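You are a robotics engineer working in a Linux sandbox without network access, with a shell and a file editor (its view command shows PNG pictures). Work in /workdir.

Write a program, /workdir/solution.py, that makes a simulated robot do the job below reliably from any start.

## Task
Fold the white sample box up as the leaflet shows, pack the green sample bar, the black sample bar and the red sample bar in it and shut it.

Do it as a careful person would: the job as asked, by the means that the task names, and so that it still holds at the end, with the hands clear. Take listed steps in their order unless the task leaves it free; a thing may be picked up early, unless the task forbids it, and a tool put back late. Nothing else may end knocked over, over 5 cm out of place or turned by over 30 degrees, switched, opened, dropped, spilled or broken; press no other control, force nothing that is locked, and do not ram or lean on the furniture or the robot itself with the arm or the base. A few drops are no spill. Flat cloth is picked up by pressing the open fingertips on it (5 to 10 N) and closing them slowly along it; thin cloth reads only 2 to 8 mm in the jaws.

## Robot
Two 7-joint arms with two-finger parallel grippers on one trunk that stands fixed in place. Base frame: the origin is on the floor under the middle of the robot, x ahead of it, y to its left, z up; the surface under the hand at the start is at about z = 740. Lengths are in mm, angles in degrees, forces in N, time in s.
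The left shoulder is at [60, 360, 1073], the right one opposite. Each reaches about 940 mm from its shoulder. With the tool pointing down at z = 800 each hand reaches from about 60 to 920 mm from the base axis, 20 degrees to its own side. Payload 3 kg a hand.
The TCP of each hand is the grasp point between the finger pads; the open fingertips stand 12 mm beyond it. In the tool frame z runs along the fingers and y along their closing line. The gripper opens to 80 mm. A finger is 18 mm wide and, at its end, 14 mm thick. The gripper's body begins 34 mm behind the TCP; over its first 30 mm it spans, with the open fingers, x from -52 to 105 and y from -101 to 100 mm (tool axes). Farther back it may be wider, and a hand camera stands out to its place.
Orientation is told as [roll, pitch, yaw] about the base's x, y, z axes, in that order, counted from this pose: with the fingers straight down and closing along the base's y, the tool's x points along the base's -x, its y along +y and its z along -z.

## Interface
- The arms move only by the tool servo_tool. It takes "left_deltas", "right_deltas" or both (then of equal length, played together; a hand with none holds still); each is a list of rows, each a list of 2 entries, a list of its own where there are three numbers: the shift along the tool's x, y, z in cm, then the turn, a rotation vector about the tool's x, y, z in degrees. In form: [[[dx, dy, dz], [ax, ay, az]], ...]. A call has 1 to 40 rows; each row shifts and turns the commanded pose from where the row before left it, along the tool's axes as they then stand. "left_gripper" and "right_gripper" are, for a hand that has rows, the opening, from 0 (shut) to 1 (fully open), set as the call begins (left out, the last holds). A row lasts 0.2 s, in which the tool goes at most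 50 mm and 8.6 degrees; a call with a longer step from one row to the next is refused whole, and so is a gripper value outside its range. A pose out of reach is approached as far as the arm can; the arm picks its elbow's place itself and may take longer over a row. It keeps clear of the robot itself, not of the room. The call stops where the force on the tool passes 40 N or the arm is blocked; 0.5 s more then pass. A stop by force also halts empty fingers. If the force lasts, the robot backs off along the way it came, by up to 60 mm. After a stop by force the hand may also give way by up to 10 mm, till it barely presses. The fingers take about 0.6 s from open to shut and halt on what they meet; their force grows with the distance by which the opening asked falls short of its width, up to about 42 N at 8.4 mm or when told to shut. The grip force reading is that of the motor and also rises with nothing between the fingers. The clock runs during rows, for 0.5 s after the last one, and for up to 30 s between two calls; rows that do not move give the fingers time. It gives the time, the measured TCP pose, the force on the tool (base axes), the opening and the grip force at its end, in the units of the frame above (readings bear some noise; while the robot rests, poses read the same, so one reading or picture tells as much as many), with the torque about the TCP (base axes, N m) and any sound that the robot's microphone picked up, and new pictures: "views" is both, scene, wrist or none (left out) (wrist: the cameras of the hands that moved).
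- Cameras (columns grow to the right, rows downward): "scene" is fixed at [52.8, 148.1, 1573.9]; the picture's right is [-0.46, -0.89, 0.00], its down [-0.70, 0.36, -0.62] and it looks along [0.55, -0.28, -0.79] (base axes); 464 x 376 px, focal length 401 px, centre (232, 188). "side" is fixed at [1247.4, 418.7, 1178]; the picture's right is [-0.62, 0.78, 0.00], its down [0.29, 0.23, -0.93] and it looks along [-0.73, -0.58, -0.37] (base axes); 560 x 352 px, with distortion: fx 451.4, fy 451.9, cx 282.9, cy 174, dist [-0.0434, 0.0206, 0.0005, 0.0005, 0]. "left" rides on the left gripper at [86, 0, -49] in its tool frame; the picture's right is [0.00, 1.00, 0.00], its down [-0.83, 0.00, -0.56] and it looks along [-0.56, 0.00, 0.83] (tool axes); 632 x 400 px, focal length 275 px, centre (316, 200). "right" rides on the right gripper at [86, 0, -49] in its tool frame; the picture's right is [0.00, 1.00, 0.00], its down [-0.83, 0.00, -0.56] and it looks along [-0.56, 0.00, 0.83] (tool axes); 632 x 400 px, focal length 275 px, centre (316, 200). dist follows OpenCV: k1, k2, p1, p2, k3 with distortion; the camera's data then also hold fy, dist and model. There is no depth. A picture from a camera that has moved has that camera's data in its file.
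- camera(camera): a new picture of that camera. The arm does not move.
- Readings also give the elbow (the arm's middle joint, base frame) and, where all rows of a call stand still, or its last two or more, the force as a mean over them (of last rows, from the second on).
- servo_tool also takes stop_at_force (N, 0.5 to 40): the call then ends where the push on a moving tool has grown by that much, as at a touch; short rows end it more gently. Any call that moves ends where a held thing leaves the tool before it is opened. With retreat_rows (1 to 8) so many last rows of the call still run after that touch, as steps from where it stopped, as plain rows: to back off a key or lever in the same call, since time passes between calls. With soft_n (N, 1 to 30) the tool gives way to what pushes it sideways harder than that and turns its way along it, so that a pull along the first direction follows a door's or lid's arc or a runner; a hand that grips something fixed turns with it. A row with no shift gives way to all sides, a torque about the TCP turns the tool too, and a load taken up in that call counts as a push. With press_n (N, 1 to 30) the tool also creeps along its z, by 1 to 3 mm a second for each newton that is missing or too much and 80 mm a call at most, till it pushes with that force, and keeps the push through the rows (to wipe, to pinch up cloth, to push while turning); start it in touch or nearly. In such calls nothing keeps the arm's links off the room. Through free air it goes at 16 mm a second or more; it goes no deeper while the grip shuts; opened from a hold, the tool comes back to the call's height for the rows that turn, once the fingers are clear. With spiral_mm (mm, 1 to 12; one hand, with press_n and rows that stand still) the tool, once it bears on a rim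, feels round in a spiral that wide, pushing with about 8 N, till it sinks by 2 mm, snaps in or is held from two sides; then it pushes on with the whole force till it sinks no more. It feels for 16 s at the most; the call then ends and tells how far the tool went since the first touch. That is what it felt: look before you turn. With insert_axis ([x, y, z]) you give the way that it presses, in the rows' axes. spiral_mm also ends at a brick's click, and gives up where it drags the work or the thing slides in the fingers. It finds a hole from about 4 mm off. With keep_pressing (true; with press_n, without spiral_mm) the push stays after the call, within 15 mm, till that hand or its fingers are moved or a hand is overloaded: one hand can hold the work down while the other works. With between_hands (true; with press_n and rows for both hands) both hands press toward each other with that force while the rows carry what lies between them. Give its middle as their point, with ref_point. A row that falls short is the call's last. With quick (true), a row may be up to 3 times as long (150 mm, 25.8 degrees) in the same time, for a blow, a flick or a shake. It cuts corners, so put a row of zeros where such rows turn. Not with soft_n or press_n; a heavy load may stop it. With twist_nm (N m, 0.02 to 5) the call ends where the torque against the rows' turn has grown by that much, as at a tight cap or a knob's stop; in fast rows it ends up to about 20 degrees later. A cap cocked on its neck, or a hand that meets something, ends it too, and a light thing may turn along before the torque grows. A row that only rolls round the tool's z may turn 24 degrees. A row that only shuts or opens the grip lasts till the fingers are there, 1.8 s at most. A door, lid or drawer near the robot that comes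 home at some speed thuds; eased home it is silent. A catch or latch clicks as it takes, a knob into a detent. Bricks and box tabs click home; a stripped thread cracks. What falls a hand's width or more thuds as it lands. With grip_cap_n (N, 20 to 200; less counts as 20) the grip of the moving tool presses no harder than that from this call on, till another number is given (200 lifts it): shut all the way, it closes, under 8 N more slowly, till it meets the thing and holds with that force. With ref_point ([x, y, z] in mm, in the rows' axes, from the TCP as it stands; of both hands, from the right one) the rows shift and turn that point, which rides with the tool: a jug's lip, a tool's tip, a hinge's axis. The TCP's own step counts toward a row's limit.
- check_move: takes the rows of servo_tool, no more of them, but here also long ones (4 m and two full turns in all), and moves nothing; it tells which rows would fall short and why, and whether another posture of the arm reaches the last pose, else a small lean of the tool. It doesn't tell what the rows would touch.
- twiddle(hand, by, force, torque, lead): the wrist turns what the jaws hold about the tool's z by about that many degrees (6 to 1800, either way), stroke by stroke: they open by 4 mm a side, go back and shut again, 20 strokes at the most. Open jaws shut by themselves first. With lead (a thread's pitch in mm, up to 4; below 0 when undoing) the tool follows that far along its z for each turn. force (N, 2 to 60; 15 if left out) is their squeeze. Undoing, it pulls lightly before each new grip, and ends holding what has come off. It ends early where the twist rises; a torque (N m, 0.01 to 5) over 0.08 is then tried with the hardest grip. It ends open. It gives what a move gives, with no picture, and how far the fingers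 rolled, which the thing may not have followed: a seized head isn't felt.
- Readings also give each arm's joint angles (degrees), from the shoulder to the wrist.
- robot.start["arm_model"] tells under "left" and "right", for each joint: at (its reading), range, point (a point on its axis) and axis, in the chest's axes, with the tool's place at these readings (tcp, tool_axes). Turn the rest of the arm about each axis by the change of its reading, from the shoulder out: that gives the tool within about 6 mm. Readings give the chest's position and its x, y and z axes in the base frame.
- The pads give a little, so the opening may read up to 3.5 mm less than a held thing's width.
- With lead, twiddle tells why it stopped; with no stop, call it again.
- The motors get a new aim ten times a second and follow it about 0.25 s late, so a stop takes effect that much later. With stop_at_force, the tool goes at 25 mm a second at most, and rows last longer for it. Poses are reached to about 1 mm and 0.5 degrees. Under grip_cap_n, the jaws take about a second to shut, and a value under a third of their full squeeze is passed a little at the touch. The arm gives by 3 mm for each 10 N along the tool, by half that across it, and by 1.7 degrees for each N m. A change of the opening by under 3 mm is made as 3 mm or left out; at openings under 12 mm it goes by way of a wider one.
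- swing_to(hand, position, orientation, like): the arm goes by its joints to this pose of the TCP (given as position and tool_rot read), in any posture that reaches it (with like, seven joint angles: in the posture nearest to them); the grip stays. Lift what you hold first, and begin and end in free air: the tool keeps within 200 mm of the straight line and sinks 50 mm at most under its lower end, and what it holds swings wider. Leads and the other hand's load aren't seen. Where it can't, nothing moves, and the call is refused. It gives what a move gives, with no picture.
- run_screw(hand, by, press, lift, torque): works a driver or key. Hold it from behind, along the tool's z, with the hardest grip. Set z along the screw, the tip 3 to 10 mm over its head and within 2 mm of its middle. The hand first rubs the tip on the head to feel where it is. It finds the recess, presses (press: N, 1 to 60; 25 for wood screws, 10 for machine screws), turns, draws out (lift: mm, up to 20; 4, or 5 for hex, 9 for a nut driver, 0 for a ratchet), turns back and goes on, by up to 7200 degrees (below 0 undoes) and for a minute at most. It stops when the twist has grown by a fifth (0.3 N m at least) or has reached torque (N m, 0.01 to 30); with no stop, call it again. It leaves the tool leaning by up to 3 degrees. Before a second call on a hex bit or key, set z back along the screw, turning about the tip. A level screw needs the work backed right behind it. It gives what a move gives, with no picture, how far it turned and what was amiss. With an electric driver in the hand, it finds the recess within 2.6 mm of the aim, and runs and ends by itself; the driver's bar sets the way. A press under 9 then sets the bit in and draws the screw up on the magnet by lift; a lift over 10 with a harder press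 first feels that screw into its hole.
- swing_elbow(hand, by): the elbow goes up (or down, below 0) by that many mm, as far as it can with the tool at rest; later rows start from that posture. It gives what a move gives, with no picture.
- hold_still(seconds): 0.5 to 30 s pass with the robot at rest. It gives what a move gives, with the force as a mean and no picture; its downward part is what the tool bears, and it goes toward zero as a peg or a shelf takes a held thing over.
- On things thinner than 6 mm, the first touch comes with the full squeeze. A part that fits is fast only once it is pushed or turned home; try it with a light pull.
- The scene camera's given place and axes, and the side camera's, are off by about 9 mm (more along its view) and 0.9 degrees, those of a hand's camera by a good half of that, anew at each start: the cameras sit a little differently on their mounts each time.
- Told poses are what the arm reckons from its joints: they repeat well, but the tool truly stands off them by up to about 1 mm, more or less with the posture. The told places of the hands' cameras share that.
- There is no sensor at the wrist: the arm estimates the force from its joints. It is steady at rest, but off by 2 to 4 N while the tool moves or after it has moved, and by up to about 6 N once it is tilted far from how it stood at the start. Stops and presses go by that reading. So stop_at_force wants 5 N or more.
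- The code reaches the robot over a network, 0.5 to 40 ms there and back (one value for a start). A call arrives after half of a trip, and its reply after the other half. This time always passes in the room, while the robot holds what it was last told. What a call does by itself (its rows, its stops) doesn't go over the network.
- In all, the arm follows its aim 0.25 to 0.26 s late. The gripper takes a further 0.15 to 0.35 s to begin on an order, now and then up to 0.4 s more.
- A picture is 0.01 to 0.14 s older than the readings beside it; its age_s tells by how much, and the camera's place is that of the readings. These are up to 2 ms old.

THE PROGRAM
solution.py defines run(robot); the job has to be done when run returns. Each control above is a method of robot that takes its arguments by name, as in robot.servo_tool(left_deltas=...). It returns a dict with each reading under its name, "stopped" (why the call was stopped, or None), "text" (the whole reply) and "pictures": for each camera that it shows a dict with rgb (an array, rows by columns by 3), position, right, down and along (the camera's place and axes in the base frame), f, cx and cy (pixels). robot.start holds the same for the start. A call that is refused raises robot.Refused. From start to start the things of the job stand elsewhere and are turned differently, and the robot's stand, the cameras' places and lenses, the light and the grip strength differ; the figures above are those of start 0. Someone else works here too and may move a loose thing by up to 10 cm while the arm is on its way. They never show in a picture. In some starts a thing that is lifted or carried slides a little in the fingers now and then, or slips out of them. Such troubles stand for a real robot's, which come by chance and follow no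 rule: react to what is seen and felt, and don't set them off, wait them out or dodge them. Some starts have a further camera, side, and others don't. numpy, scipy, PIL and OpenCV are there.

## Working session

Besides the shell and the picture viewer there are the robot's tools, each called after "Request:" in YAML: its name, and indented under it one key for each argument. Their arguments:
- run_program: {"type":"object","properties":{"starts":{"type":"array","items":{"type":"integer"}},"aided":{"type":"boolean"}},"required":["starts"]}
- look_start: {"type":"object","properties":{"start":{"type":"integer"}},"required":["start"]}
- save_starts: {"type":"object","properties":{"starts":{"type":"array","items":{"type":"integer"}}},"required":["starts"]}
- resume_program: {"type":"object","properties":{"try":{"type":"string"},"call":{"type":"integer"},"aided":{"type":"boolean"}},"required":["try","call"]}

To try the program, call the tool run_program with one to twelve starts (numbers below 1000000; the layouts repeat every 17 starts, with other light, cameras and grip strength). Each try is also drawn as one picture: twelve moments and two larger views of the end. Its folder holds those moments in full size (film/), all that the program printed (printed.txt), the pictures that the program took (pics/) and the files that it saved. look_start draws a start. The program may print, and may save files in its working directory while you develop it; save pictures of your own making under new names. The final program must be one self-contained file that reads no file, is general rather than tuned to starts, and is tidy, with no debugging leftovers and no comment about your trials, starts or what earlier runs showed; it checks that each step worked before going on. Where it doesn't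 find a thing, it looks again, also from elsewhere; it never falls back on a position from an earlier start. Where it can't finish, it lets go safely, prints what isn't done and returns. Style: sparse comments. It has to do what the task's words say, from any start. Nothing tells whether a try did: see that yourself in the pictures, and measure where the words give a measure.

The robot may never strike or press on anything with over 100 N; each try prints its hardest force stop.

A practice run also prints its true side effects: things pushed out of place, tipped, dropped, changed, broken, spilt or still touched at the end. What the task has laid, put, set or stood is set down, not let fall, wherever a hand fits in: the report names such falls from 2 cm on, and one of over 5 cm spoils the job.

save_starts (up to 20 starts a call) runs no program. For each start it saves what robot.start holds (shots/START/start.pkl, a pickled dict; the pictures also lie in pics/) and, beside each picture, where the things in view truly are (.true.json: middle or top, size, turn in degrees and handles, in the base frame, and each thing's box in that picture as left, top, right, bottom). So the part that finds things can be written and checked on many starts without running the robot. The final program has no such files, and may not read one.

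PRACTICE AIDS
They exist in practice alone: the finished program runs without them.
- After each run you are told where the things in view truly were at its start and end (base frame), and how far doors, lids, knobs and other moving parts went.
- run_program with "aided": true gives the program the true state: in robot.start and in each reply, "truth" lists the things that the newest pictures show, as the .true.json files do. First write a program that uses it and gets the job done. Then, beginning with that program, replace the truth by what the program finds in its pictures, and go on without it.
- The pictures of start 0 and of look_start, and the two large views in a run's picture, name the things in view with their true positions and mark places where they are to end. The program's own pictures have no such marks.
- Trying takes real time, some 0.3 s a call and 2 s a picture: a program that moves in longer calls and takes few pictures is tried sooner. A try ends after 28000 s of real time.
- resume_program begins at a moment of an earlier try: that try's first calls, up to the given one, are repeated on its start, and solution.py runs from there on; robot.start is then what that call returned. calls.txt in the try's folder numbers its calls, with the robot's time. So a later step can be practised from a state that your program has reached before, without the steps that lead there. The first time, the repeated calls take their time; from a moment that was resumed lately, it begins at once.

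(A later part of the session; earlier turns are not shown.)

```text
truly, parts that move: white sample box right front ear turns from 90 (shut) to 0 (open) degrees: -0 at the start, -7.9 to 141.7 on the way, 89.5 at the end; white sample box right side turns from 90 (shut) to 0 (open) degrees: 0 at the start, -0.6 to 138.2 on the way, 89.4 at the end; white sample box left back ear turns from 90 (shut) to 0 (open) degrees: 0 at the start, -9.4 to 154.8 on the way, 90 at the end; white sample box wall top turns from 90 (shut) to 0 (open) degrees: -0 at the start, -0.1 to 97.8 on the way, 90.1 at the end; white sample box front wall turns from 90 (shut) to 0 (open) degrees: -0 at the start, -1 to 93.2 on the way, 89.3 at the end; white sample box inner wall turns from 90 (shut) to 0 (open) degrees: 0 at the start, 0 to 108.1 on the way, 88.9 at the end; white sample box left side turns from 90 (shut) to 0 (open) degrees: 0 at the start, 0 to 138.9 on the way, 89.4 at the end; white sample box left lid wing turns from 90 (shut) to 0 (open) degrees: 0 at the start, 0 to 96.9 on the way, 87.4 at the end
folding up a side: stopped in row 7 (right hand): the force on the tool passed its limit at 40 N (the readings are from after the stop); the commanded pose is now the measured one
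The box is folded, packed and shut.

start 213: the program ran to its end; ended at 996 s after 460 calls; force stops 1, the hardest at 40 N; side effects: none; picture: runs/110_start213/film.png
truly, at the start (base frame, mm): white sample box middle [578.0, -132.0, 741.0], turned 101.0 degrees; green sample bar middle [801.0, 40.0, 749.0], turned 77.0 degrees; white sample box inside top [576.0, -132.0, 743.0], turned 101.0 degrees; black sample bar middle [830.0, -33.0, 749.0], turned 86.0 degrees; red sample bar middle [820.0, -295.0, 749.0], turned 172.0 degrees; sample box leaflet middle [544.0, -394.0, 873.0], turned -172.0 degrees; white sample box left back ear middle [506.0, -267.0, 741.0], turned to 0.0 degrees (shut 90.0, open 0.0); white sample box left lid wing middle [409.0, -277.0, 741.0], turned to 0.0 degrees (shut 90.0, open 0.0); white sample box back wall middle [482.0, -151.0, 741.0], turned to -0.0 degrees (shut 90.0, open 0.0); white sample box lid middle [391.0, -170.0, 741.0], turned to 0.0 degrees (shut 90.0, open 0.0); white sample box left side middle [602.0, -248.0, 741.0], turned to 0.0 degrees (shut 90.0, open 0.0); white sample box right side middle [555.0, -16.0, 741.0], turned to 0.0 degrees (shut 90.0, open 0.0); white sample box right front ear middle [653.0, 3.0, 741.0], turned to -0.0 degrees (shut 90.0, open 0.0); white sample box right back ear middle [459.0, -36.0, 741.0], turned to 0.0 degrees (shut 90.0, open 0.0); white sample box lid flap middle [304.0, -187.0, 741.0], turned to 0.0 degrees (shut 90.0, open 0.0); white sample box right lid wing middle [366.0, -64.0, 741.0], turned to 0.0 degrees (shut 90.0, open 0.0)
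truly, at the end (base frame, mm): white sample box middle [551.0, 8.0, 741.0], turned 90.0 degrees; green sample bar middle [550.0, 69.0, 752.0], turned 90.0 degrees; white sample box inside top [549.0, 8.0, 743.0], turned 90.0 degrees; black sample bar middle [549.0, -53.0, 752.0], turned 90.0 degrees; red sample bar middle [548.0, 10.0, 752.0], turned -90.0 degrees; white sample box right lid wing middle [549.0, 101.0, 765.0], turned to 87.4 degrees (shut 90.0, open 0.0); white sample box wall top middle [625.0, 8.0, 785.0], turned to 89.5 degrees (shut 90.0, open 0.0); white sample box right side middle [552.0, 105.0, 763.0], turned to 89.4 degrees (shut 90.0, open 0.0); white sample box left lid wing middle [548.0, -84.0, 765.0], turned to 87.4 degrees (shut 90.0, open 0.0); white sample box right front ear middle [625.0, 77.0, 763.0], turned to 89.5 degrees (shut 90.0, open 0.0); white sample box left side middle [551.0, -88.0, 763.0], turned to 89.4 degrees (shut 90.0, open 0.0); white sample box left front ear middle [624.0, -62.0, 763.0], turned to 89.5 degrees (shut 90.0, open 0.0); white sample box lid middle [546.0, 8.0, 782.0], turned to 92.0 degrees (shut 90.0, open 0.0); white sample box inner wall middle [621.0, 8.0, 763.0], turned to 89.5 degrees (shut 90.0, open 0.0); white sample box front wall middle [628.0, 8.0, 763.0], turned to 89.3 degrees (shut 90.0, open 0.0); white sample box right back ear middle [479.0, 81.0, 763.0], turned to 91.0 degrees (shut 90.0, open 0.0)
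truly, parts that move: white sample box left back ear turns from 90 (shut) to 0 (open) degrees: 0 at the start, -7.6 to 156.1 on the way, 91.2 at the end; white sample box left lid wing turns from 90 (shut) to 0 (open) degrees: 0 at the start, 0 to 95.5 on the way, 87.4 at the end; white sample box back wall turns from 90 (shut) to 0 (open) degrees: -0 at the start, -1.2 to 90.7 on the way, 90.4 at the end; white sample box lid turns from 90 (shut) to 0 (open) degrees: 0 at the start, -0.4 to 92 on the way, 92 at the end; white sample box left side turns from 90 (shut) to 0 (open) degrees: 0 at the start, 0 to 138 on the way, 89.4 at the end; white sample box right side turns from 90 (shut) to 0 (open) degrees: 0 at the start, -0.1 to 138.1 on the way, 89.4 at the end; white sample box right front ear turns from 90 (shut) to 0 (open) degrees: -0 at the start, -7.9 to 142.5 on the way, 89.5 at the end; white sample box right back ear turns from 90 (shut) to 0 (open) degrees: 0 at the start, -7.8 to 155.8 on the way, 91 at the end
folding up a side: stopped in row 8 (right hand): the force on the tool passed its limit at 40 N (the readings are from after the stop); the commanded pose is now the measured one
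The box is folded, packed and shut.

start 214: the program ran to its end; ended at 993 s after 448 calls; force stops 0; side effects: none; picture: runs/110_start214/film.png
truly, at the start (base frame, mm): white sample box middle [576.0, -70.0, 741.0], turned 107.0 degrees; green sample bar middle [777.0, 25.0, 749.0], turned -160.0 degrees; white sample box inside top [575.0, -70.0, 743.0], turned 107.0 degrees; black sample bar middle [774.0, -197.0, 749.0], turned 165.0 degrees; red sample bar middle [851.0, -73.0, 749.0], turned -3.0 degrees; sample box leaflet middle [578.0, -411.0, 873.0], turned -164.0 degrees; white sample box right front ear middle [638.0, 72.0, 741.0], turned to -0.0 degrees (shut 90.0, open 0.0); white sample box left back ear middle [517.0, -211.0, 741.0], turned to 0.0 degrees (shut 90.0, open 0.0); white sample box left lid wing middle [422.0, -229.0, 741.0], turned to 0.0 degrees (shut 90.0, open 0.0); white sample box right side middle [542.0, 44.0, 741.0], turned to 0.0 degrees (shut 90.0, open 0.0); white sample box left side middle [611.0, -183.0, 741.0], turned to 0.0 degrees (shut 90.0, open 0.0); white sample box back wall middle [482.0, -98.0, 741.0], turned to -0.0 degrees (shut 90.0, open 0.0); white sample box lid middle [393.0, -125.0, 741.0], turned to 0.0 degrees (shut 90.0, open 0.0); white sample box wall top middle [694.0, -34.0, 741.0], turned to -0.0 degrees (shut 90.0, open 0.0); white sample box inner wall middle [718.0, -27.0, 741.0], turned to 0.0 degrees (shut 90.0, open 0.0); white sample box lid flap middle [309.0, -151.0, 741.0], turned to 0.0 degrees (shut 90.0, open 0.0)
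truly, at the end (base frame, mm): white sample box middle [550.0, 8.0, 741.0], turned 90.0 degrees; green sample bar middle [547.0, 66.0, 752.0], turned 90.0 degrees; white sample box inside top [549.0, 8.0, 743.0], turned 90.0 degrees; black sample bar middle [547.0, -56.0, 752.0], turned -90.0 degrees; red sample bar middle [546.0, 8.0, 752.0], turned 90.0 degrees; white sample box right lid wing middle [547.0, 101.0, 765.0], turned to 87.4 degrees (shut 90.0, open 0.0); white sample box left lid wing middle [548.0, -85.0, 765.0], turned to 87.4 degrees (shut 90.0, open 0.0); white sample box wall top middle [624.0, 8.0, 785.0], turned to 90.3 degrees (shut 90.0, open 0.0); white sample box right side middle [550.0, 105.0, 763.0], turned to 89.4 degrees (shut 90.0, open 0.0); white sample box left side middle [551.0, -89.0, 763.0], turned to 89.4 degrees (shut 90.0, open 0.0); white sample box right front ear middle [623.0, 78.0, 763.0], turned to 89.5 degrees (shut 90.0, open 0.0); white sample box left front ear middle [624.0, -61.0, 763.0], turned to 89.5 degrees (shut 90.0, open 0.0); white sample box lid middle [546.0, 8.0, 782.0], turned to 92.0 degrees (shut 90.0, open 0.0); white sample box inner wall middle [620.0, 8.0, 763.0], turned to 88.7 degrees (shut 90.0, open 0.0); white sample box front wall middle [627.0, 8.0, 763.0], turned to 89.3 degrees (shut 90.0, open 0.0); white sample box right back ear middle [477.0, 80.0, 763.0], turned to 91.0 degrees (shut 90.0, open 0.0)
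truly, parts that move: white sample box right front ear turns from 90 (shut) to 0 (open) degrees: -0 at the start, -6.9 to 138.9 on the way, 89.5 at the end; white sample box left back ear turns from 90 (shut) to 0 (open) degrees: 0 at the start, -6 to 156.1 on the way, 90.9 at the end; white sample box left lid wing turns from 90 (shut) to 0 (open) degrees: 0 at the start, 0 to 93.7 on the way, 87.4 at the end; white sample box right side turns from 90 (shut) to 0 (open) degrees: 0 at the start, -0.2 to 137.7 on the way, 89.4 at the end; white sample box left side turns from 90 (shut) to 0 (open) degrees: 0 at the start, 0 to 137.3 on the way, 89.4 at the end; white sample box back wall turns from 90 (shut) to 0 (open) degrees: -0 at the start, -0.8 to 90.7 on the way, 90.4 at the end; white sample box lid turns from 90 (shut) to 0 (open) degrees: 0 at the start, -0.4 to 92 on the way, 92 at the end; white sample box wall top turns from 90 (shut) to 0 (open) degrees: -0 at the start, -0.1 to 97.8 on the way, 90.3 at the end
The box is folded, packed and shut.

start 215: the program ran to its end; ended at 1110 s after 535 calls; force stops 1, the hardest at 40 N; side effects: none; picture: runs/110_start215/film.png
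truly, at the start (base frame, mm): white sample box middle [624.0, -11.0, 741.0], turned 80.0 degrees; green sample bar middle [858.0, 65.0, 749.0], turned 93.0 degrees; white sample box inside top [622.0, -11.0, 743.0], turned 80.0 degrees; black sample bar middle [825.0, -67.0, 749.0], turned -180.0 degrees; red sample bar middle [863.0, -209.0, 749.0], turned -128.0 degrees; sample box leaflet middle [573.0, -371.0, 873.0], turned -170.0 degrees; white sample box right back ear middle [548.0, 122.0, 741.0], turned to 0.0 degrees (shut 90.0, open 0.0); white sample box right lid wing middle [452.0, 129.0, 741.0], turned to 0.0 degrees (shut 90.0, open 0.0); white sample box right side middle [645.0, 105.0, 741.0], turned to 0.0 degrees (shut 90.0, open 0.0); white sample box back wall middle [527.0, 6.0, 741.0], turned to -0.0 degrees (shut 90.0, open 0.0); white sample box lid middle [436.0, 22.0, 741.0], turned to 0.0 degrees (shut 90.0, open 0.0); white sample box lid flap middle [348.0, 38.0, 741.0], turned to 0.0 degrees (shut 90.0, open 0.0); white sample box left side middle [603.0, -127.0, 741.0], turned to 0.0 degrees (shut 90.0, open 0.0); white sample box right front ear middle [743.0, 88.0, 741.0], turned to -0.0 degrees (shut 90.0, open 0.0); white sample box left back ear middle [507.0, -110.0, 741.0], turned to 0.0 degrees (shut 90.0, open 0.0); white sample box left front ear middle [702.0, -145.0, 741.0], turned to -0.0 degrees (shut 90.0, open 0.0)
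truly, at the end (base frame, mm): white sample box middle [549.0, 57.0, 741.0], turned 90.0 degrees; green sample bar middle [546.0, 118.0, 752.0], turned 90.0 degrees; white sample box inside top [547.0, 57.0, 743.0], turned 90.0 degrees; black sample bar middle [546.0, -4.0, 752.0], turned -90.0 degrees; red sample bar middle [545.0, 58.0, 752.0], turned -90.0 degrees; white sample box wall top middle [622.0, 57.0, 785.0], turned to 89.8 degrees (shut 90.0, open 0.0); white sample box right lid wing middle [546.0, 150.0, 765.0], turned to 87.4 degrees (shut 90.0, open 0.0); white sample box left lid wing middle [546.0, -35.0, 765.0], turned to 87.4 degrees (shut 90.0, open 0.0); white sample box right side middle [549.0, 154.0, 763.0], turned to 89.5 degrees (shut 90.0, open 0.0); white sample box left side middle [549.0, -39.0, 763.0], turned to 89.4 degrees (shut 90.0, open 0.0); white sample box right front ear middle [622.0, 127.0, 763.0], turned to 89.5 degrees (shut 90.0, open 0.0); white sample box left front ear middle [622.0, -12.0, 763.0], turned to 89.5 degrees (shut 90.0, open 0.0); white sample box lid middle [544.0, 57.0, 781.0], turned to 92.0 degrees (shut 90.0, open 0.0); white sample box inner wall middle [618.0, 57.0, 763.0], turned to 89.3 degrees (shut 90.0, open 0.0); white sample box front wall middle [626.0, 57.0, 763.0], turned to 89.3 degrees (shut 90.0, open 0.0); white sample box right back ear middle [477.0, 130.0, 763.0], turned to 93.1 degrees (shut 90.0, open 0.0)
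truly, parts that move: white sample box right back ear turns from 90 (shut) to 0 (open) degrees: 0 at the start, -5.8 to 159.3 on the way, 93.1 at the end; white sample box right lid wing turns from 90 (shut) to 0 (open) degrees: 0 at the start, -0.4 to 91.6 on the way, 87.4 at the end; white sample box right side turns from 90 (shut) to 0 (open) degrees: 0 at the start, -0.5 to 137.2 on the way, 89.5 at the end; white sample box back wall turns from 90 (shut) to 0 (open) degrees: -0 at the start, -0.4 to 90.7 on the way, 90.4 at the end; white sample box lid turns from 90 (shut) to 0 (open) degrees: 0 at the start, -0.5 to 92 on the way, 92 at the end; white sample box lid flap turns from 90 (shut) to 0 (open) degrees: 0 at the start, 0 to 158.7 on the way, 93.1 at the end; white sample box left side turns from 90 (shut) to 0 (open) degrees: 0 at the start, 0 to 136.1 on the way, 89.4 at the end; white sample box right front ear turns from 90 (shut) to 0 (open) degrees: -0 at the start, -5.8 to 138.7 on the way, 89.5 at the end
packing the red bar: stopped in row 1 (right hand): the force on the tool passed its limit at 40 N (the readings are from after the stop); the commanded pose is now the measured one
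The box is folded, packed and shut.

start 216: the program ran to its end; ended at 914 s after 414 calls; force stops 0; side effects: none; picture: runs/110_start216/film.png
truly, at the start (base frame, mm): white sample box middle [559.0, -104.0, 741.0], turned 89.0 degrees; green sample bar middle [775.0, -4.0, 749.0], turned 137.0 degrees; white sample box inside top [557.0, -104.0, 743.0], turned 89.0 degrees; black sample bar middle [821.0, -178.0, 749.0], turned -106.0 degrees; red sample bar middle [827.0, -312.0, 749.0], turned 0.0 degrees; sample box leaflet middle [519.0, -410.0, 873.0], turned 178.0 degrees; white sample box left side middle [557.0, -222.0, 741.0], turned to 0.0 degrees (shut 90.0, open 0.0); white sample box right side middle [561.0, 14.0, 741.0], turned to 0.0 degrees (shut 90.0, open 0.0); white sample box left front ear middle [657.0, -224.0, 741.0], turned to -0.0 degrees (shut 90.0, open 0.0); white sample box right front ear middle [661.0, 12.0, 741.0], turned to -0.0 degrees (shut 90.0, open 0.0); white sample box left back ear middle [459.0, -220.0, 741.0], turned to 0.0 degrees (shut 90.0, open 0.0); white sample box right back ear middle [463.0, 15.0, 741.0], turned to 0.0 degrees (shut 90.0, open 0.0); white sample box front wall middle [657.0, -106.0, 741.0], turned to -0.0 degrees (shut 90.0, open 0.0); white sample box left lid wing middle [363.0, -209.0, 741.0], turned to 0.0 degrees (shut 90.0, open 0.0); white sample box back wall middle [460.0, -102.0, 741.0], turned to -0.0 degrees (shut 90.0, open 0.0); white sample box wall top middle [682.0, -106.0, 741.0], turned to -0.0 degrees (shut 90.0, open 0.0)
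truly, at the end (base frame, mm): white sample box middle [549.0, -41.0, 741.0], turned 90.0 degrees; green sample bar middle [544.0, 20.0, 752.0], turned -90.0 degrees; white sample box inside top [548.0, -41.0, 743.0], turned 90.0 degrees; black sample bar middle [546.0, -101.0, 752.0], turned -90.0 degrees; red sample bar middle [545.0, -42.0, 752.0], turned 90.0 degrees; white sample box right lid wing middle [547.0, 52.0, 765.0], turned to 87.4 degrees (shut 90.0, open 0.0); white sample box wall top middle [623.0, -41.0, 785.0], turned to 89.2 degrees (shut 90.0, open 0.0); white sample box right side middle [549.0, 56.0, 763.0], turned to 89.4 degrees (shut 90.0, open 0.0); white sample box left lid wing middle [546.0, -134.0, 765.0], turned to 87.4 degrees (shut 90.0, open 0.0); white sample box right front ear middle [623.0, 28.0, 763.0], turned to 89.5 degrees (shut 90.0, open 0.0); white sample box left side middle [549.0, -138.0, 763.0], turned to 89.4 degrees (shut 90.0, open 0.0); white sample box left front ear middle [622.0, -111.0, 763.0], turned to 89.5 degrees (shut 90.0, open 0.0); white sample box lid middle [545.0, -41.0, 781.0], turned to 92.0 degrees (shut 90.0, open 0.0); white sample box inner wall middle [619.0, -41.0, 763.0], turned to 89.8 degrees (shut 90.0, open 0.0); sample box leaflet middle [519.0, -410.0, 873.0], turned 178.0 degrees; white sample box front wall middle [626.0, -41.0, 763.0], turned to 89.3 degrees (shut 90.0, open 0.0)
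truly, parts that move: white sample box left side turns from 90 (shut) to 0 (open) degrees: 0 at the start, 0 to 138.1 on the way, 89.4 at the end; white sample box right side turns from 90 (shut) to 0 (open) degrees: 0 at the start, -0.9 to 136.4 on the way, 89.4 at the end; white sample box left front ear turns from 90 (shut) to 0 (open) degrees: -0 at the start, -7.7 to 139.7 on the way, 89.5 at the end; white sample box right front ear turns from 90 (shut) to 0 (open) degrees: -0 at the start, -4.1 to 139.5 on the way, 89.5 at the end; white sample box left back ear turns from 90 (shut) to 0 (open) degrees: 0 at the start, -7.7 to 156.4 on the way, 90.9 at the end; white sample box right back ear turns from 90 (shut) to 0 (open) degrees: 0 at the start, -4.1 to 156.1 on the way, 90.6 at the end; white sample box front wall turns from 90 (shut) to 0 (open) degrees: -0 at the start, -0.9 to 91.2 on the way, 89.3 at the end; white sample box left lid wing turns from 90 (shut) to 0 (open) degrees: 0 at the start, 0 to 93 on the way, 87.4 at the end
The box is folded, packed and shut.

start 217: the program ran to its end; ended at 1104 s after 506 calls; force stops 0; side effects: none; picture: runs/110_start217/film.png
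truly, at the start (base frame, mm): white sample box middle [619.0, -136.0, 741.0], turned 63.0 degrees; green sample bar middle [881.0, 57.0, 749.0], turned 37.0 degrees; white sample box inside top [617.0, -135.0, 743.0], turned 63.0 degrees; black sample bar middle [887.0, -56.0, 749.0], turned 161.0 degrees; red sample bar middle [831.0, -214.0, 749.0], turned 140.0 degrees; sample box leaflet middle [573.0, -401.0, 873.0], turned 180.0 degrees; white sample box left side middle [566.0, -242.0, 741.0], turned to -0.0 degrees (shut 90.0, open 0.0); white sample box right back ear middle [585.0, 13.0, 741.0], turned to 0.0 degrees (shut 90.0, open 0.0); white sample box left back ear middle [479.0, -197.0, 741.0], turned to 0.0 degrees (shut 90.0, open 0.0); white sample box right side middle [672.0, -30.0, 741.0], turned to 0.0 degrees (shut 90.0, open 0.0); white sample box left front ear middle [655.0, -286.0, 741.0], turned to -0.0 degrees (shut 90.0, open 0.0); white sample box right lid wing middle [494.0, 48.0, 742.0], turned to 0.0 degrees (shut 90.0, open 0.0); white sample box back wall middle [531.0, -92.0, 741.0], turned to 0.0 degrees (shut 90.0, open 0.0); white sample box front wall middle [707.0, -180.0, 742.0], turned to 0.0 degrees (shut 90.0, open 0.0); white sample box wall top middle [729.0, -191.0, 742.0], turned to -0.0 degrees (shut 90.0, open 0.0); white sample box left lid wing middle [397.0, -145.0, 741.0], turned to 0.0 degrees (shut 90.0, open 0.0)
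truly, at the end (base frame, mm): white sample box middle [549.0, 58.0, 741.0], turned 92.0 degrees; green sample bar middle [544.0, 117.0, 752.0], turned -88.0 degrees; white sample box inside top [547.0, 58.0, 743.0], turned 92.0 degrees; black sample bar middle [547.0, -8.0, 752.0], turned -89.0 degrees; red sample bar middle [545.0, 58.0, 752.0], turned -88.0 degrees; white sample box wall top middle [622.0, 61.0, 785.0], turned to 89.5 degrees (shut 90.0, open 0.0); white sample box left lid wing middle [550.0, -34.0, 765.0], turned to 87.4 degrees (shut 90.0, open 0.0); white sample box right lid wing middle [542.0, 151.0, 765.0], turned to 87.4 degrees (shut 90.0, open 0.0); white sample box left side middle [553.0, -38.0, 763.0], turned to 89.5 degrees (shut 90.0, open 0.0); white sample box right front ear middle [619.0, 131.0, 763.0], turned to 89.5 degrees (shut 90.0, open 0.0); white sample box right side middle [545.0, 155.0, 763.0], turned to 89.4 degrees (shut 90.0, open 0.0); white sample box left front ear middle [625.0, -8.0, 763.0], turned to 89.5 degrees (shut 90.0, open 0.0); white sample box lid middle [544.0, 58.0, 781.0], turned to 92.0 degrees (shut 90.0, open 0.0); white sample box inner wall middle [618.0, 61.0, 763.0], turned to 89.6 degrees (shut 90.0, open 0.0); white sample box front wall middle [626.0, 62.0, 763.0], turned to 89.3 degrees (shut 90.0, open 0.0); white sample box left back ear middle [480.0, -17.0, 763.0], turned to 92.1 degrees (shut 90.0, open 0.0)
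truly, parts that move: white sample box left side turns from 90 (shut) to 0 (open) degrees: -0 at the start, -0 to 136.6 on the way, 89.5 at the end; white sample box right back ear turns from 90 (shut) to 0 (open) degrees: 0 at the start, -4.7 to 155.3 on the way, 90.2 at the end; white sample box left back ear turns from 90 (shut) to 0 (open) degrees: 0 at the start, -4.6 to 158.1 on the way, 92.1 at the end; white sample box right side turns from 90 (shut) to 0 (open) degrees: 0 at the start, 0 to 136.6 on the way, 89.4 at the end; white sample box left front ear turns from 90 (shut) to 0 (open) degrees: -0 at the start, -4.7 to 138.2 on the way, 89.5 at the end; white sample box right lid wing turns from 90 (shut) to 0 (open) degrees: 0 at the start, -1.2 to 91.9 on the way, 87.4 at the end; white sample box back wall turns from 90 (shut) to 0 (open) degrees: 0 at the start, -0.5 to 90.6 on the way, 90.4 at the end; white sample box front wall turns from 90 (shut) to 0 (open) degrees: 0 at the start, -0.2 to 101.8 on the way, 89.3 at the end
rolling over the front wall: the double wall is not between the fingers
The box is folded, packed and shut.

start 218: the program ran to its end; ended at 977 s after 445 calls; force stops 1, the hardest at 40 N; side effects: none; picture: runs/110_start218/film.png
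truly, at the start (base frame, mm): white sample box middle [583.0, -87.0, 741.0], turned 105.0 degrees; green sample bar middle [807.0, -18.0, 749.0], turned -31.0 degrees; white sample box inside top [581.0, -88.0, 743.0], turned 105.0 degrees; black sample bar middle [840.0, -198.0, 749.0], turned 17.0 degrees; red sample bar middle [763.0, -323.0, 749.0], turned 41.0 degrees; sample box leaflet middle [618.0, -511.0, 873.0], turned -177.0 degrees; white sample box left lid wing middle [424.0, -243.0, 741.0], turned to 0.0 degrees (shut 90.0, open 0.0); white sample box left back ear middle [519.0, -227.0, 741.0], turned to 0.0 degrees (shut 90.0, open 0.0); white sample box right back ear middle [457.0, 1.0, 741.0], turned to 0.0 degrees (shut 90.0, open 0.0); white sample box right lid wing middle [367.0, -34.0, 741.0], turned to 0.0 degrees (shut 90.0, open 0.0); white sample box right side middle [552.0, 27.0, 741.0], turned to 0.0 degrees (shut 90.0, open 0.0); white sample box left side middle [613.0, -201.0, 741.0], turned to 0.0 degrees (shut 90.0, open 0.0); white sample box lid middle [398.0, -138.0, 741.0], turned to 0.0 degrees (shut 90.0, open 0.0); white sample box back wall middle [488.0, -113.0, 741.0], turned to -0.0 degrees (shut 90.0, open 0.0); white sample box lid flap middle [312.0, -161.0, 741.0], turned to 0.0 degrees (shut 90.0, open 0.0); white sample box right front ear middle [648.0, 53.0, 741.0], turned to -0.0 degrees (shut 90.0, open 0.0)
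truly, at the end (base frame, mm): white sample box middle [549.0, -44.0, 741.0], turned 90.0 degrees; green sample bar middle [549.0, 17.0, 752.0], turned 90.0 degrees; white sample box inside top [547.0, -44.0, 743.0], turned 90.0 degrees; black sample bar middle [547.0, -105.0, 752.0], turned 90.0 degrees; red sample bar middle [546.0, -43.0, 752.0], turned -90.0 degrees; white sample box left lid wing middle [547.0, -137.0, 765.0], turned to 87.4 degrees (shut 90.0, open 0.0); white sample box wall top middle [623.0, -44.0, 785.0], turned to 89.6 degrees (shut 90.0, open 0.0); white sample box left side middle [549.0, -140.0, 763.0], turned to 89.4 degrees (shut 90.0, open 0.0); white sample box right lid wing middle [546.0, 49.0, 765.0], turned to 87.4 degrees (shut 90.0, open 0.0); white sample box left front ear middle [623.0, -113.0, 763.0], turned to 89.5 degrees (shut 90.0, open 0.0); white sample box right side middle [549.0, 53.0, 763.0], turned to 89.4 degrees (shut 90.0, open 0.0); white sample box right front ear middle [622.0, 26.0, 763.0], turned to 89.5 degrees (shut 90.0, open 0.0); white sample box lid middle [544.0, -44.0, 781.0], turned to 92.0 degrees (shut 90.0, open 0.0); white sample box inner wall middle [619.0, -44.0, 763.0], turned to 89.5 degrees (shut 90.0, open 0.0); white sample box left back ear middle [477.0, -116.0, 763.0], turned to 91.8 degrees (shut 90.0, open 0.0); white sample box front wall middle [626.0, -44.0, 763.0], turned to 89.3 degrees (shut 90.0, open 0.0)
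truly, parts that move: white sample box left lid wing turns from 90 (shut) to 0 (open) degrees: 0 at the start, 0 to 95.2 on the way, 87.4 at the end; white sample box left back ear turns from 90 (shut) to 0 (open) degrees: 0 at the start, -7.5 to 157.8 on the way, 91.8 at the end; white sample box right back ear turns from 90 (shut) to 0 (open) degrees: 0 at the start, -6 to 156.6 on the way, 91.1 at the end; white sample box right lid wing turns from 90 (shut) to 0 (open) degrees: 0 at the start, -0.7 to 93.5 on the way, 87.4 at the end; white sample box right side turns from 90 (shut) to 0 (open) degrees: 0 at the start, -1.3 to 137.3 on the way, 89.4 at the end; white sample box left side turns from 90 (shut) to 0 (open) degrees: 0 at the start, 0 to 138 on the way, 89.4 at the end; white sample box lid turns from 90 (shut) to 0 (open) degrees: 0 at the start, -0.3 to 92 on the way, 92 at the end; white sample box back wall turns from 90 (shut) to 0 (open) degrees: -0 at the start, -0.4 to 90.6 on the way, 90.4 at the end
packing the green bar: stopped in row 6 (right hand): the force on the tool passed its limit at 40 N (the readings are from after the stop); the commanded pose is now the measured one
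The box is folded, packed and shut.

start 219: the program ran to its end; ended at 959 s after 440 calls; force stops 0; side effects: none; picture: runs/110_start219/film.png
truly, at the start (base frame, mm): white sample box middle [530.0, -104.0, 741.0], turned 55.0 degrees; green sample bar middle [810.0, 39.0, 749.0], turned 118.0 degrees; white sample box inside top [529.0, -103.0, 743.0], turned 55.0 degrees; black sample bar middle [827.0, -74.0, 749.0], turned 168.0 degrees; red sample bar middle [796.0, -228.0, 749.0], turned -15.0 degrees; white sample box right back ear middle [519.0, 48.0, 741.0], turned to 0.0 degrees (shut 90.0, open 0.0); white sample box right side middle [598.0, -8.0, 741.0], turned to 0.0 degrees (shut 90.0, open 0.0); sample box leaflet middle [639.0, -397.0, 873.0], turned 180.0 degrees; white sample box left side middle [462.0, -201.0, 741.0], turned to 0.0 degrees (shut 90.0, open 0.0); white sample box left front ear middle [544.0, -258.0, 741.0], turned to -0.0 degrees (shut 90.0, open 0.0); white sample box right lid wing middle [434.0, 96.0, 741.0], turned to 0.0 degrees (shut 90.0, open 0.0); white sample box right front ear middle [680.0, -66.0, 741.0], turned to -0.0 degrees (shut 90.0, open 0.0); white sample box left back ear middle [383.0, -144.0, 741.0], turned to 0.0 degrees (shut 90.0, open 0.0); white sample box front wall middle [611.0, -161.0, 741.0], turned to -0.0 degrees (shut 90.0, open 0.0); white sample box back wall middle [450.0, -47.0, 741.0], turned to -0.0 degrees (shut 90.0, open 0.0); white sample box wall top middle [631.0, -175.0, 741.0], turned to -0.0 degrees (shut 90.0, open 0.0)
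truly, at the end (base frame, mm): white sample box middle [549.0, 8.0, 741.0], turned 90.0 degrees; green sample bar middle [548.0, 68.0, 752.0], turned 90.0 degrees; white sample box inside top [548.0, 8.0, 743.0], turned 90.0 degrees; black sample bar middle [543.0, -53.0, 752.0], turned -90.0 degrees; red sample bar middle [546.0, 6.0, 752.0], turned 90.0 degrees; white sample box left lid wing middle [547.0, -85.0, 765.0], turned to 87.4 degrees (shut 90.0, open 0.0); white sample box wall top middle [623.0, 8.0, 785.0], turned to 89.9 degrees (shut 90.0, open 0.0); white sample box left side middle [549.0, -89.0, 763.0], turned to 89.5 degrees (shut 90.0, open 0.0); white sample box left front ear middle [623.0, -62.0, 763.0], turned to 89.5 degrees (shut 90.0, open 0.0); white sample box right lid wing middle [547.0, 100.0, 765.0], turned to 87.4 degrees (shut 90.0, open 0.0); white sample box right side middle [549.0, 104.0, 763.0], turned to 89.4 degrees (shut 90.0, open 0.0); white sample box right front ear middle [623.0, 77.0, 763.0], turned to 89.5 degrees (shut 90.0, open 0.0); white sample box lid middle [545.0, 8.0, 781.0], turned to 92.1 degrees (shut 90.0, open 0.0); white sample box inner wall middle [619.0, 8.0, 763.0], turned to 89.1 degrees (shut 90.0, open 0.0); white sample box front wall middle [626.0, 8.0, 763.0], turned to 89.3 degrees (shut 90.0, open 0.0); white sample box left back ear middle [477.0, -65.0, 763.0], turned to 92.4 degrees (shut 90.0, open 0.0)
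truly, parts that move: white sample box right back ear turns from 90 (shut) to 0 (open) degrees: 0 at the start, -3.1 to 154.8 on the way, 89.8 at the end; white sample box right side turns from 90 (shut) to 0 (open) degrees: 0 at the start, -0.1 to 135.9 on the way, 89.4 at the end; white sample box left side turns from 90 (shut) to 0 (open) degrees: 0 at the start, 0 to 138.5 on the way, 89.5 at the end; white sample box left front ear turns from 90 (shut) to 0 (open) degrees: -0 at the start, -8.6 to 138.9 on the way, 89.5 at the end; white sample box right lid wing turns from 90 (shut) to 0 (open) degrees: 0 at the start, -0.5 to 94.8 on the way, 87.4 at the end; white sample box right front ear turns from 90 (shut) to 0 (open) degrees: -0 at the start, -3.1 to 139.2 on the way, 89.5 at the end; white sample box left back ear turns from 90 (shut) to 0 (open) degrees: 0 at the start, -8.6 to 159 on the way, 92.4 at the end; white sample box front wall turns from 90 (shut) to 0 (open) degrees: -0 at the start, -0.7 to 91.7 on the way, 89.3 at the end
The box is folded, packed and shut.
```

```bash
cd /workdir && ls runs/110_start210/ runs/110_start210/film && python sh.py ends 5 $(for s in 210 211 212 213 214 215 216 217 218 219; do ls runs/110_start$s/film/11_*.png | head -1 | sed 's#runs/##'; done); cat sh.py | head -30
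```

```text
runs/110_start210/:
calls.txt
film
film.png
pics
printed.txt
solution.py

runs/110_start210/film:
00_0s.png
01_41s.png
02_67s.png
03_104s.png
04_165s.png
05_246s.png
06_319s.png
07_445s.png
08_615s.png
09_802s.png
10_890s.png
11_1030s.png
"python sh.py out cols file... : sheet of pictures (wrist pictures cut to 290 rows)"
import sys,cv2,numpy as np
out,cols,*fs=sys.argv[1:]; cols=int(cols); ims=[]
for f in fs:
    im=cv2.imread(f if f.startswith('/') else '/workdir/runs/'+f)
    if im.shape[1]==632: im=im[:290]
    ims.append(im)
H=max(i.shape[0] for i in ims); W=max(i.shape[1] for i in ims)
ims=[np.pad(i,((0,H-i.shape[0]),(0,W-i.shape[1]),(0,0))) for i in ims]; ims+=[ims[0]*0]*(-len(ims)%cols)
cv2.imwrite('/workdir/v/'+out+'.png',np.vstack([np.hstack(ims[i:i+cols]) for i in range(0,len(ims),cols)]))
```

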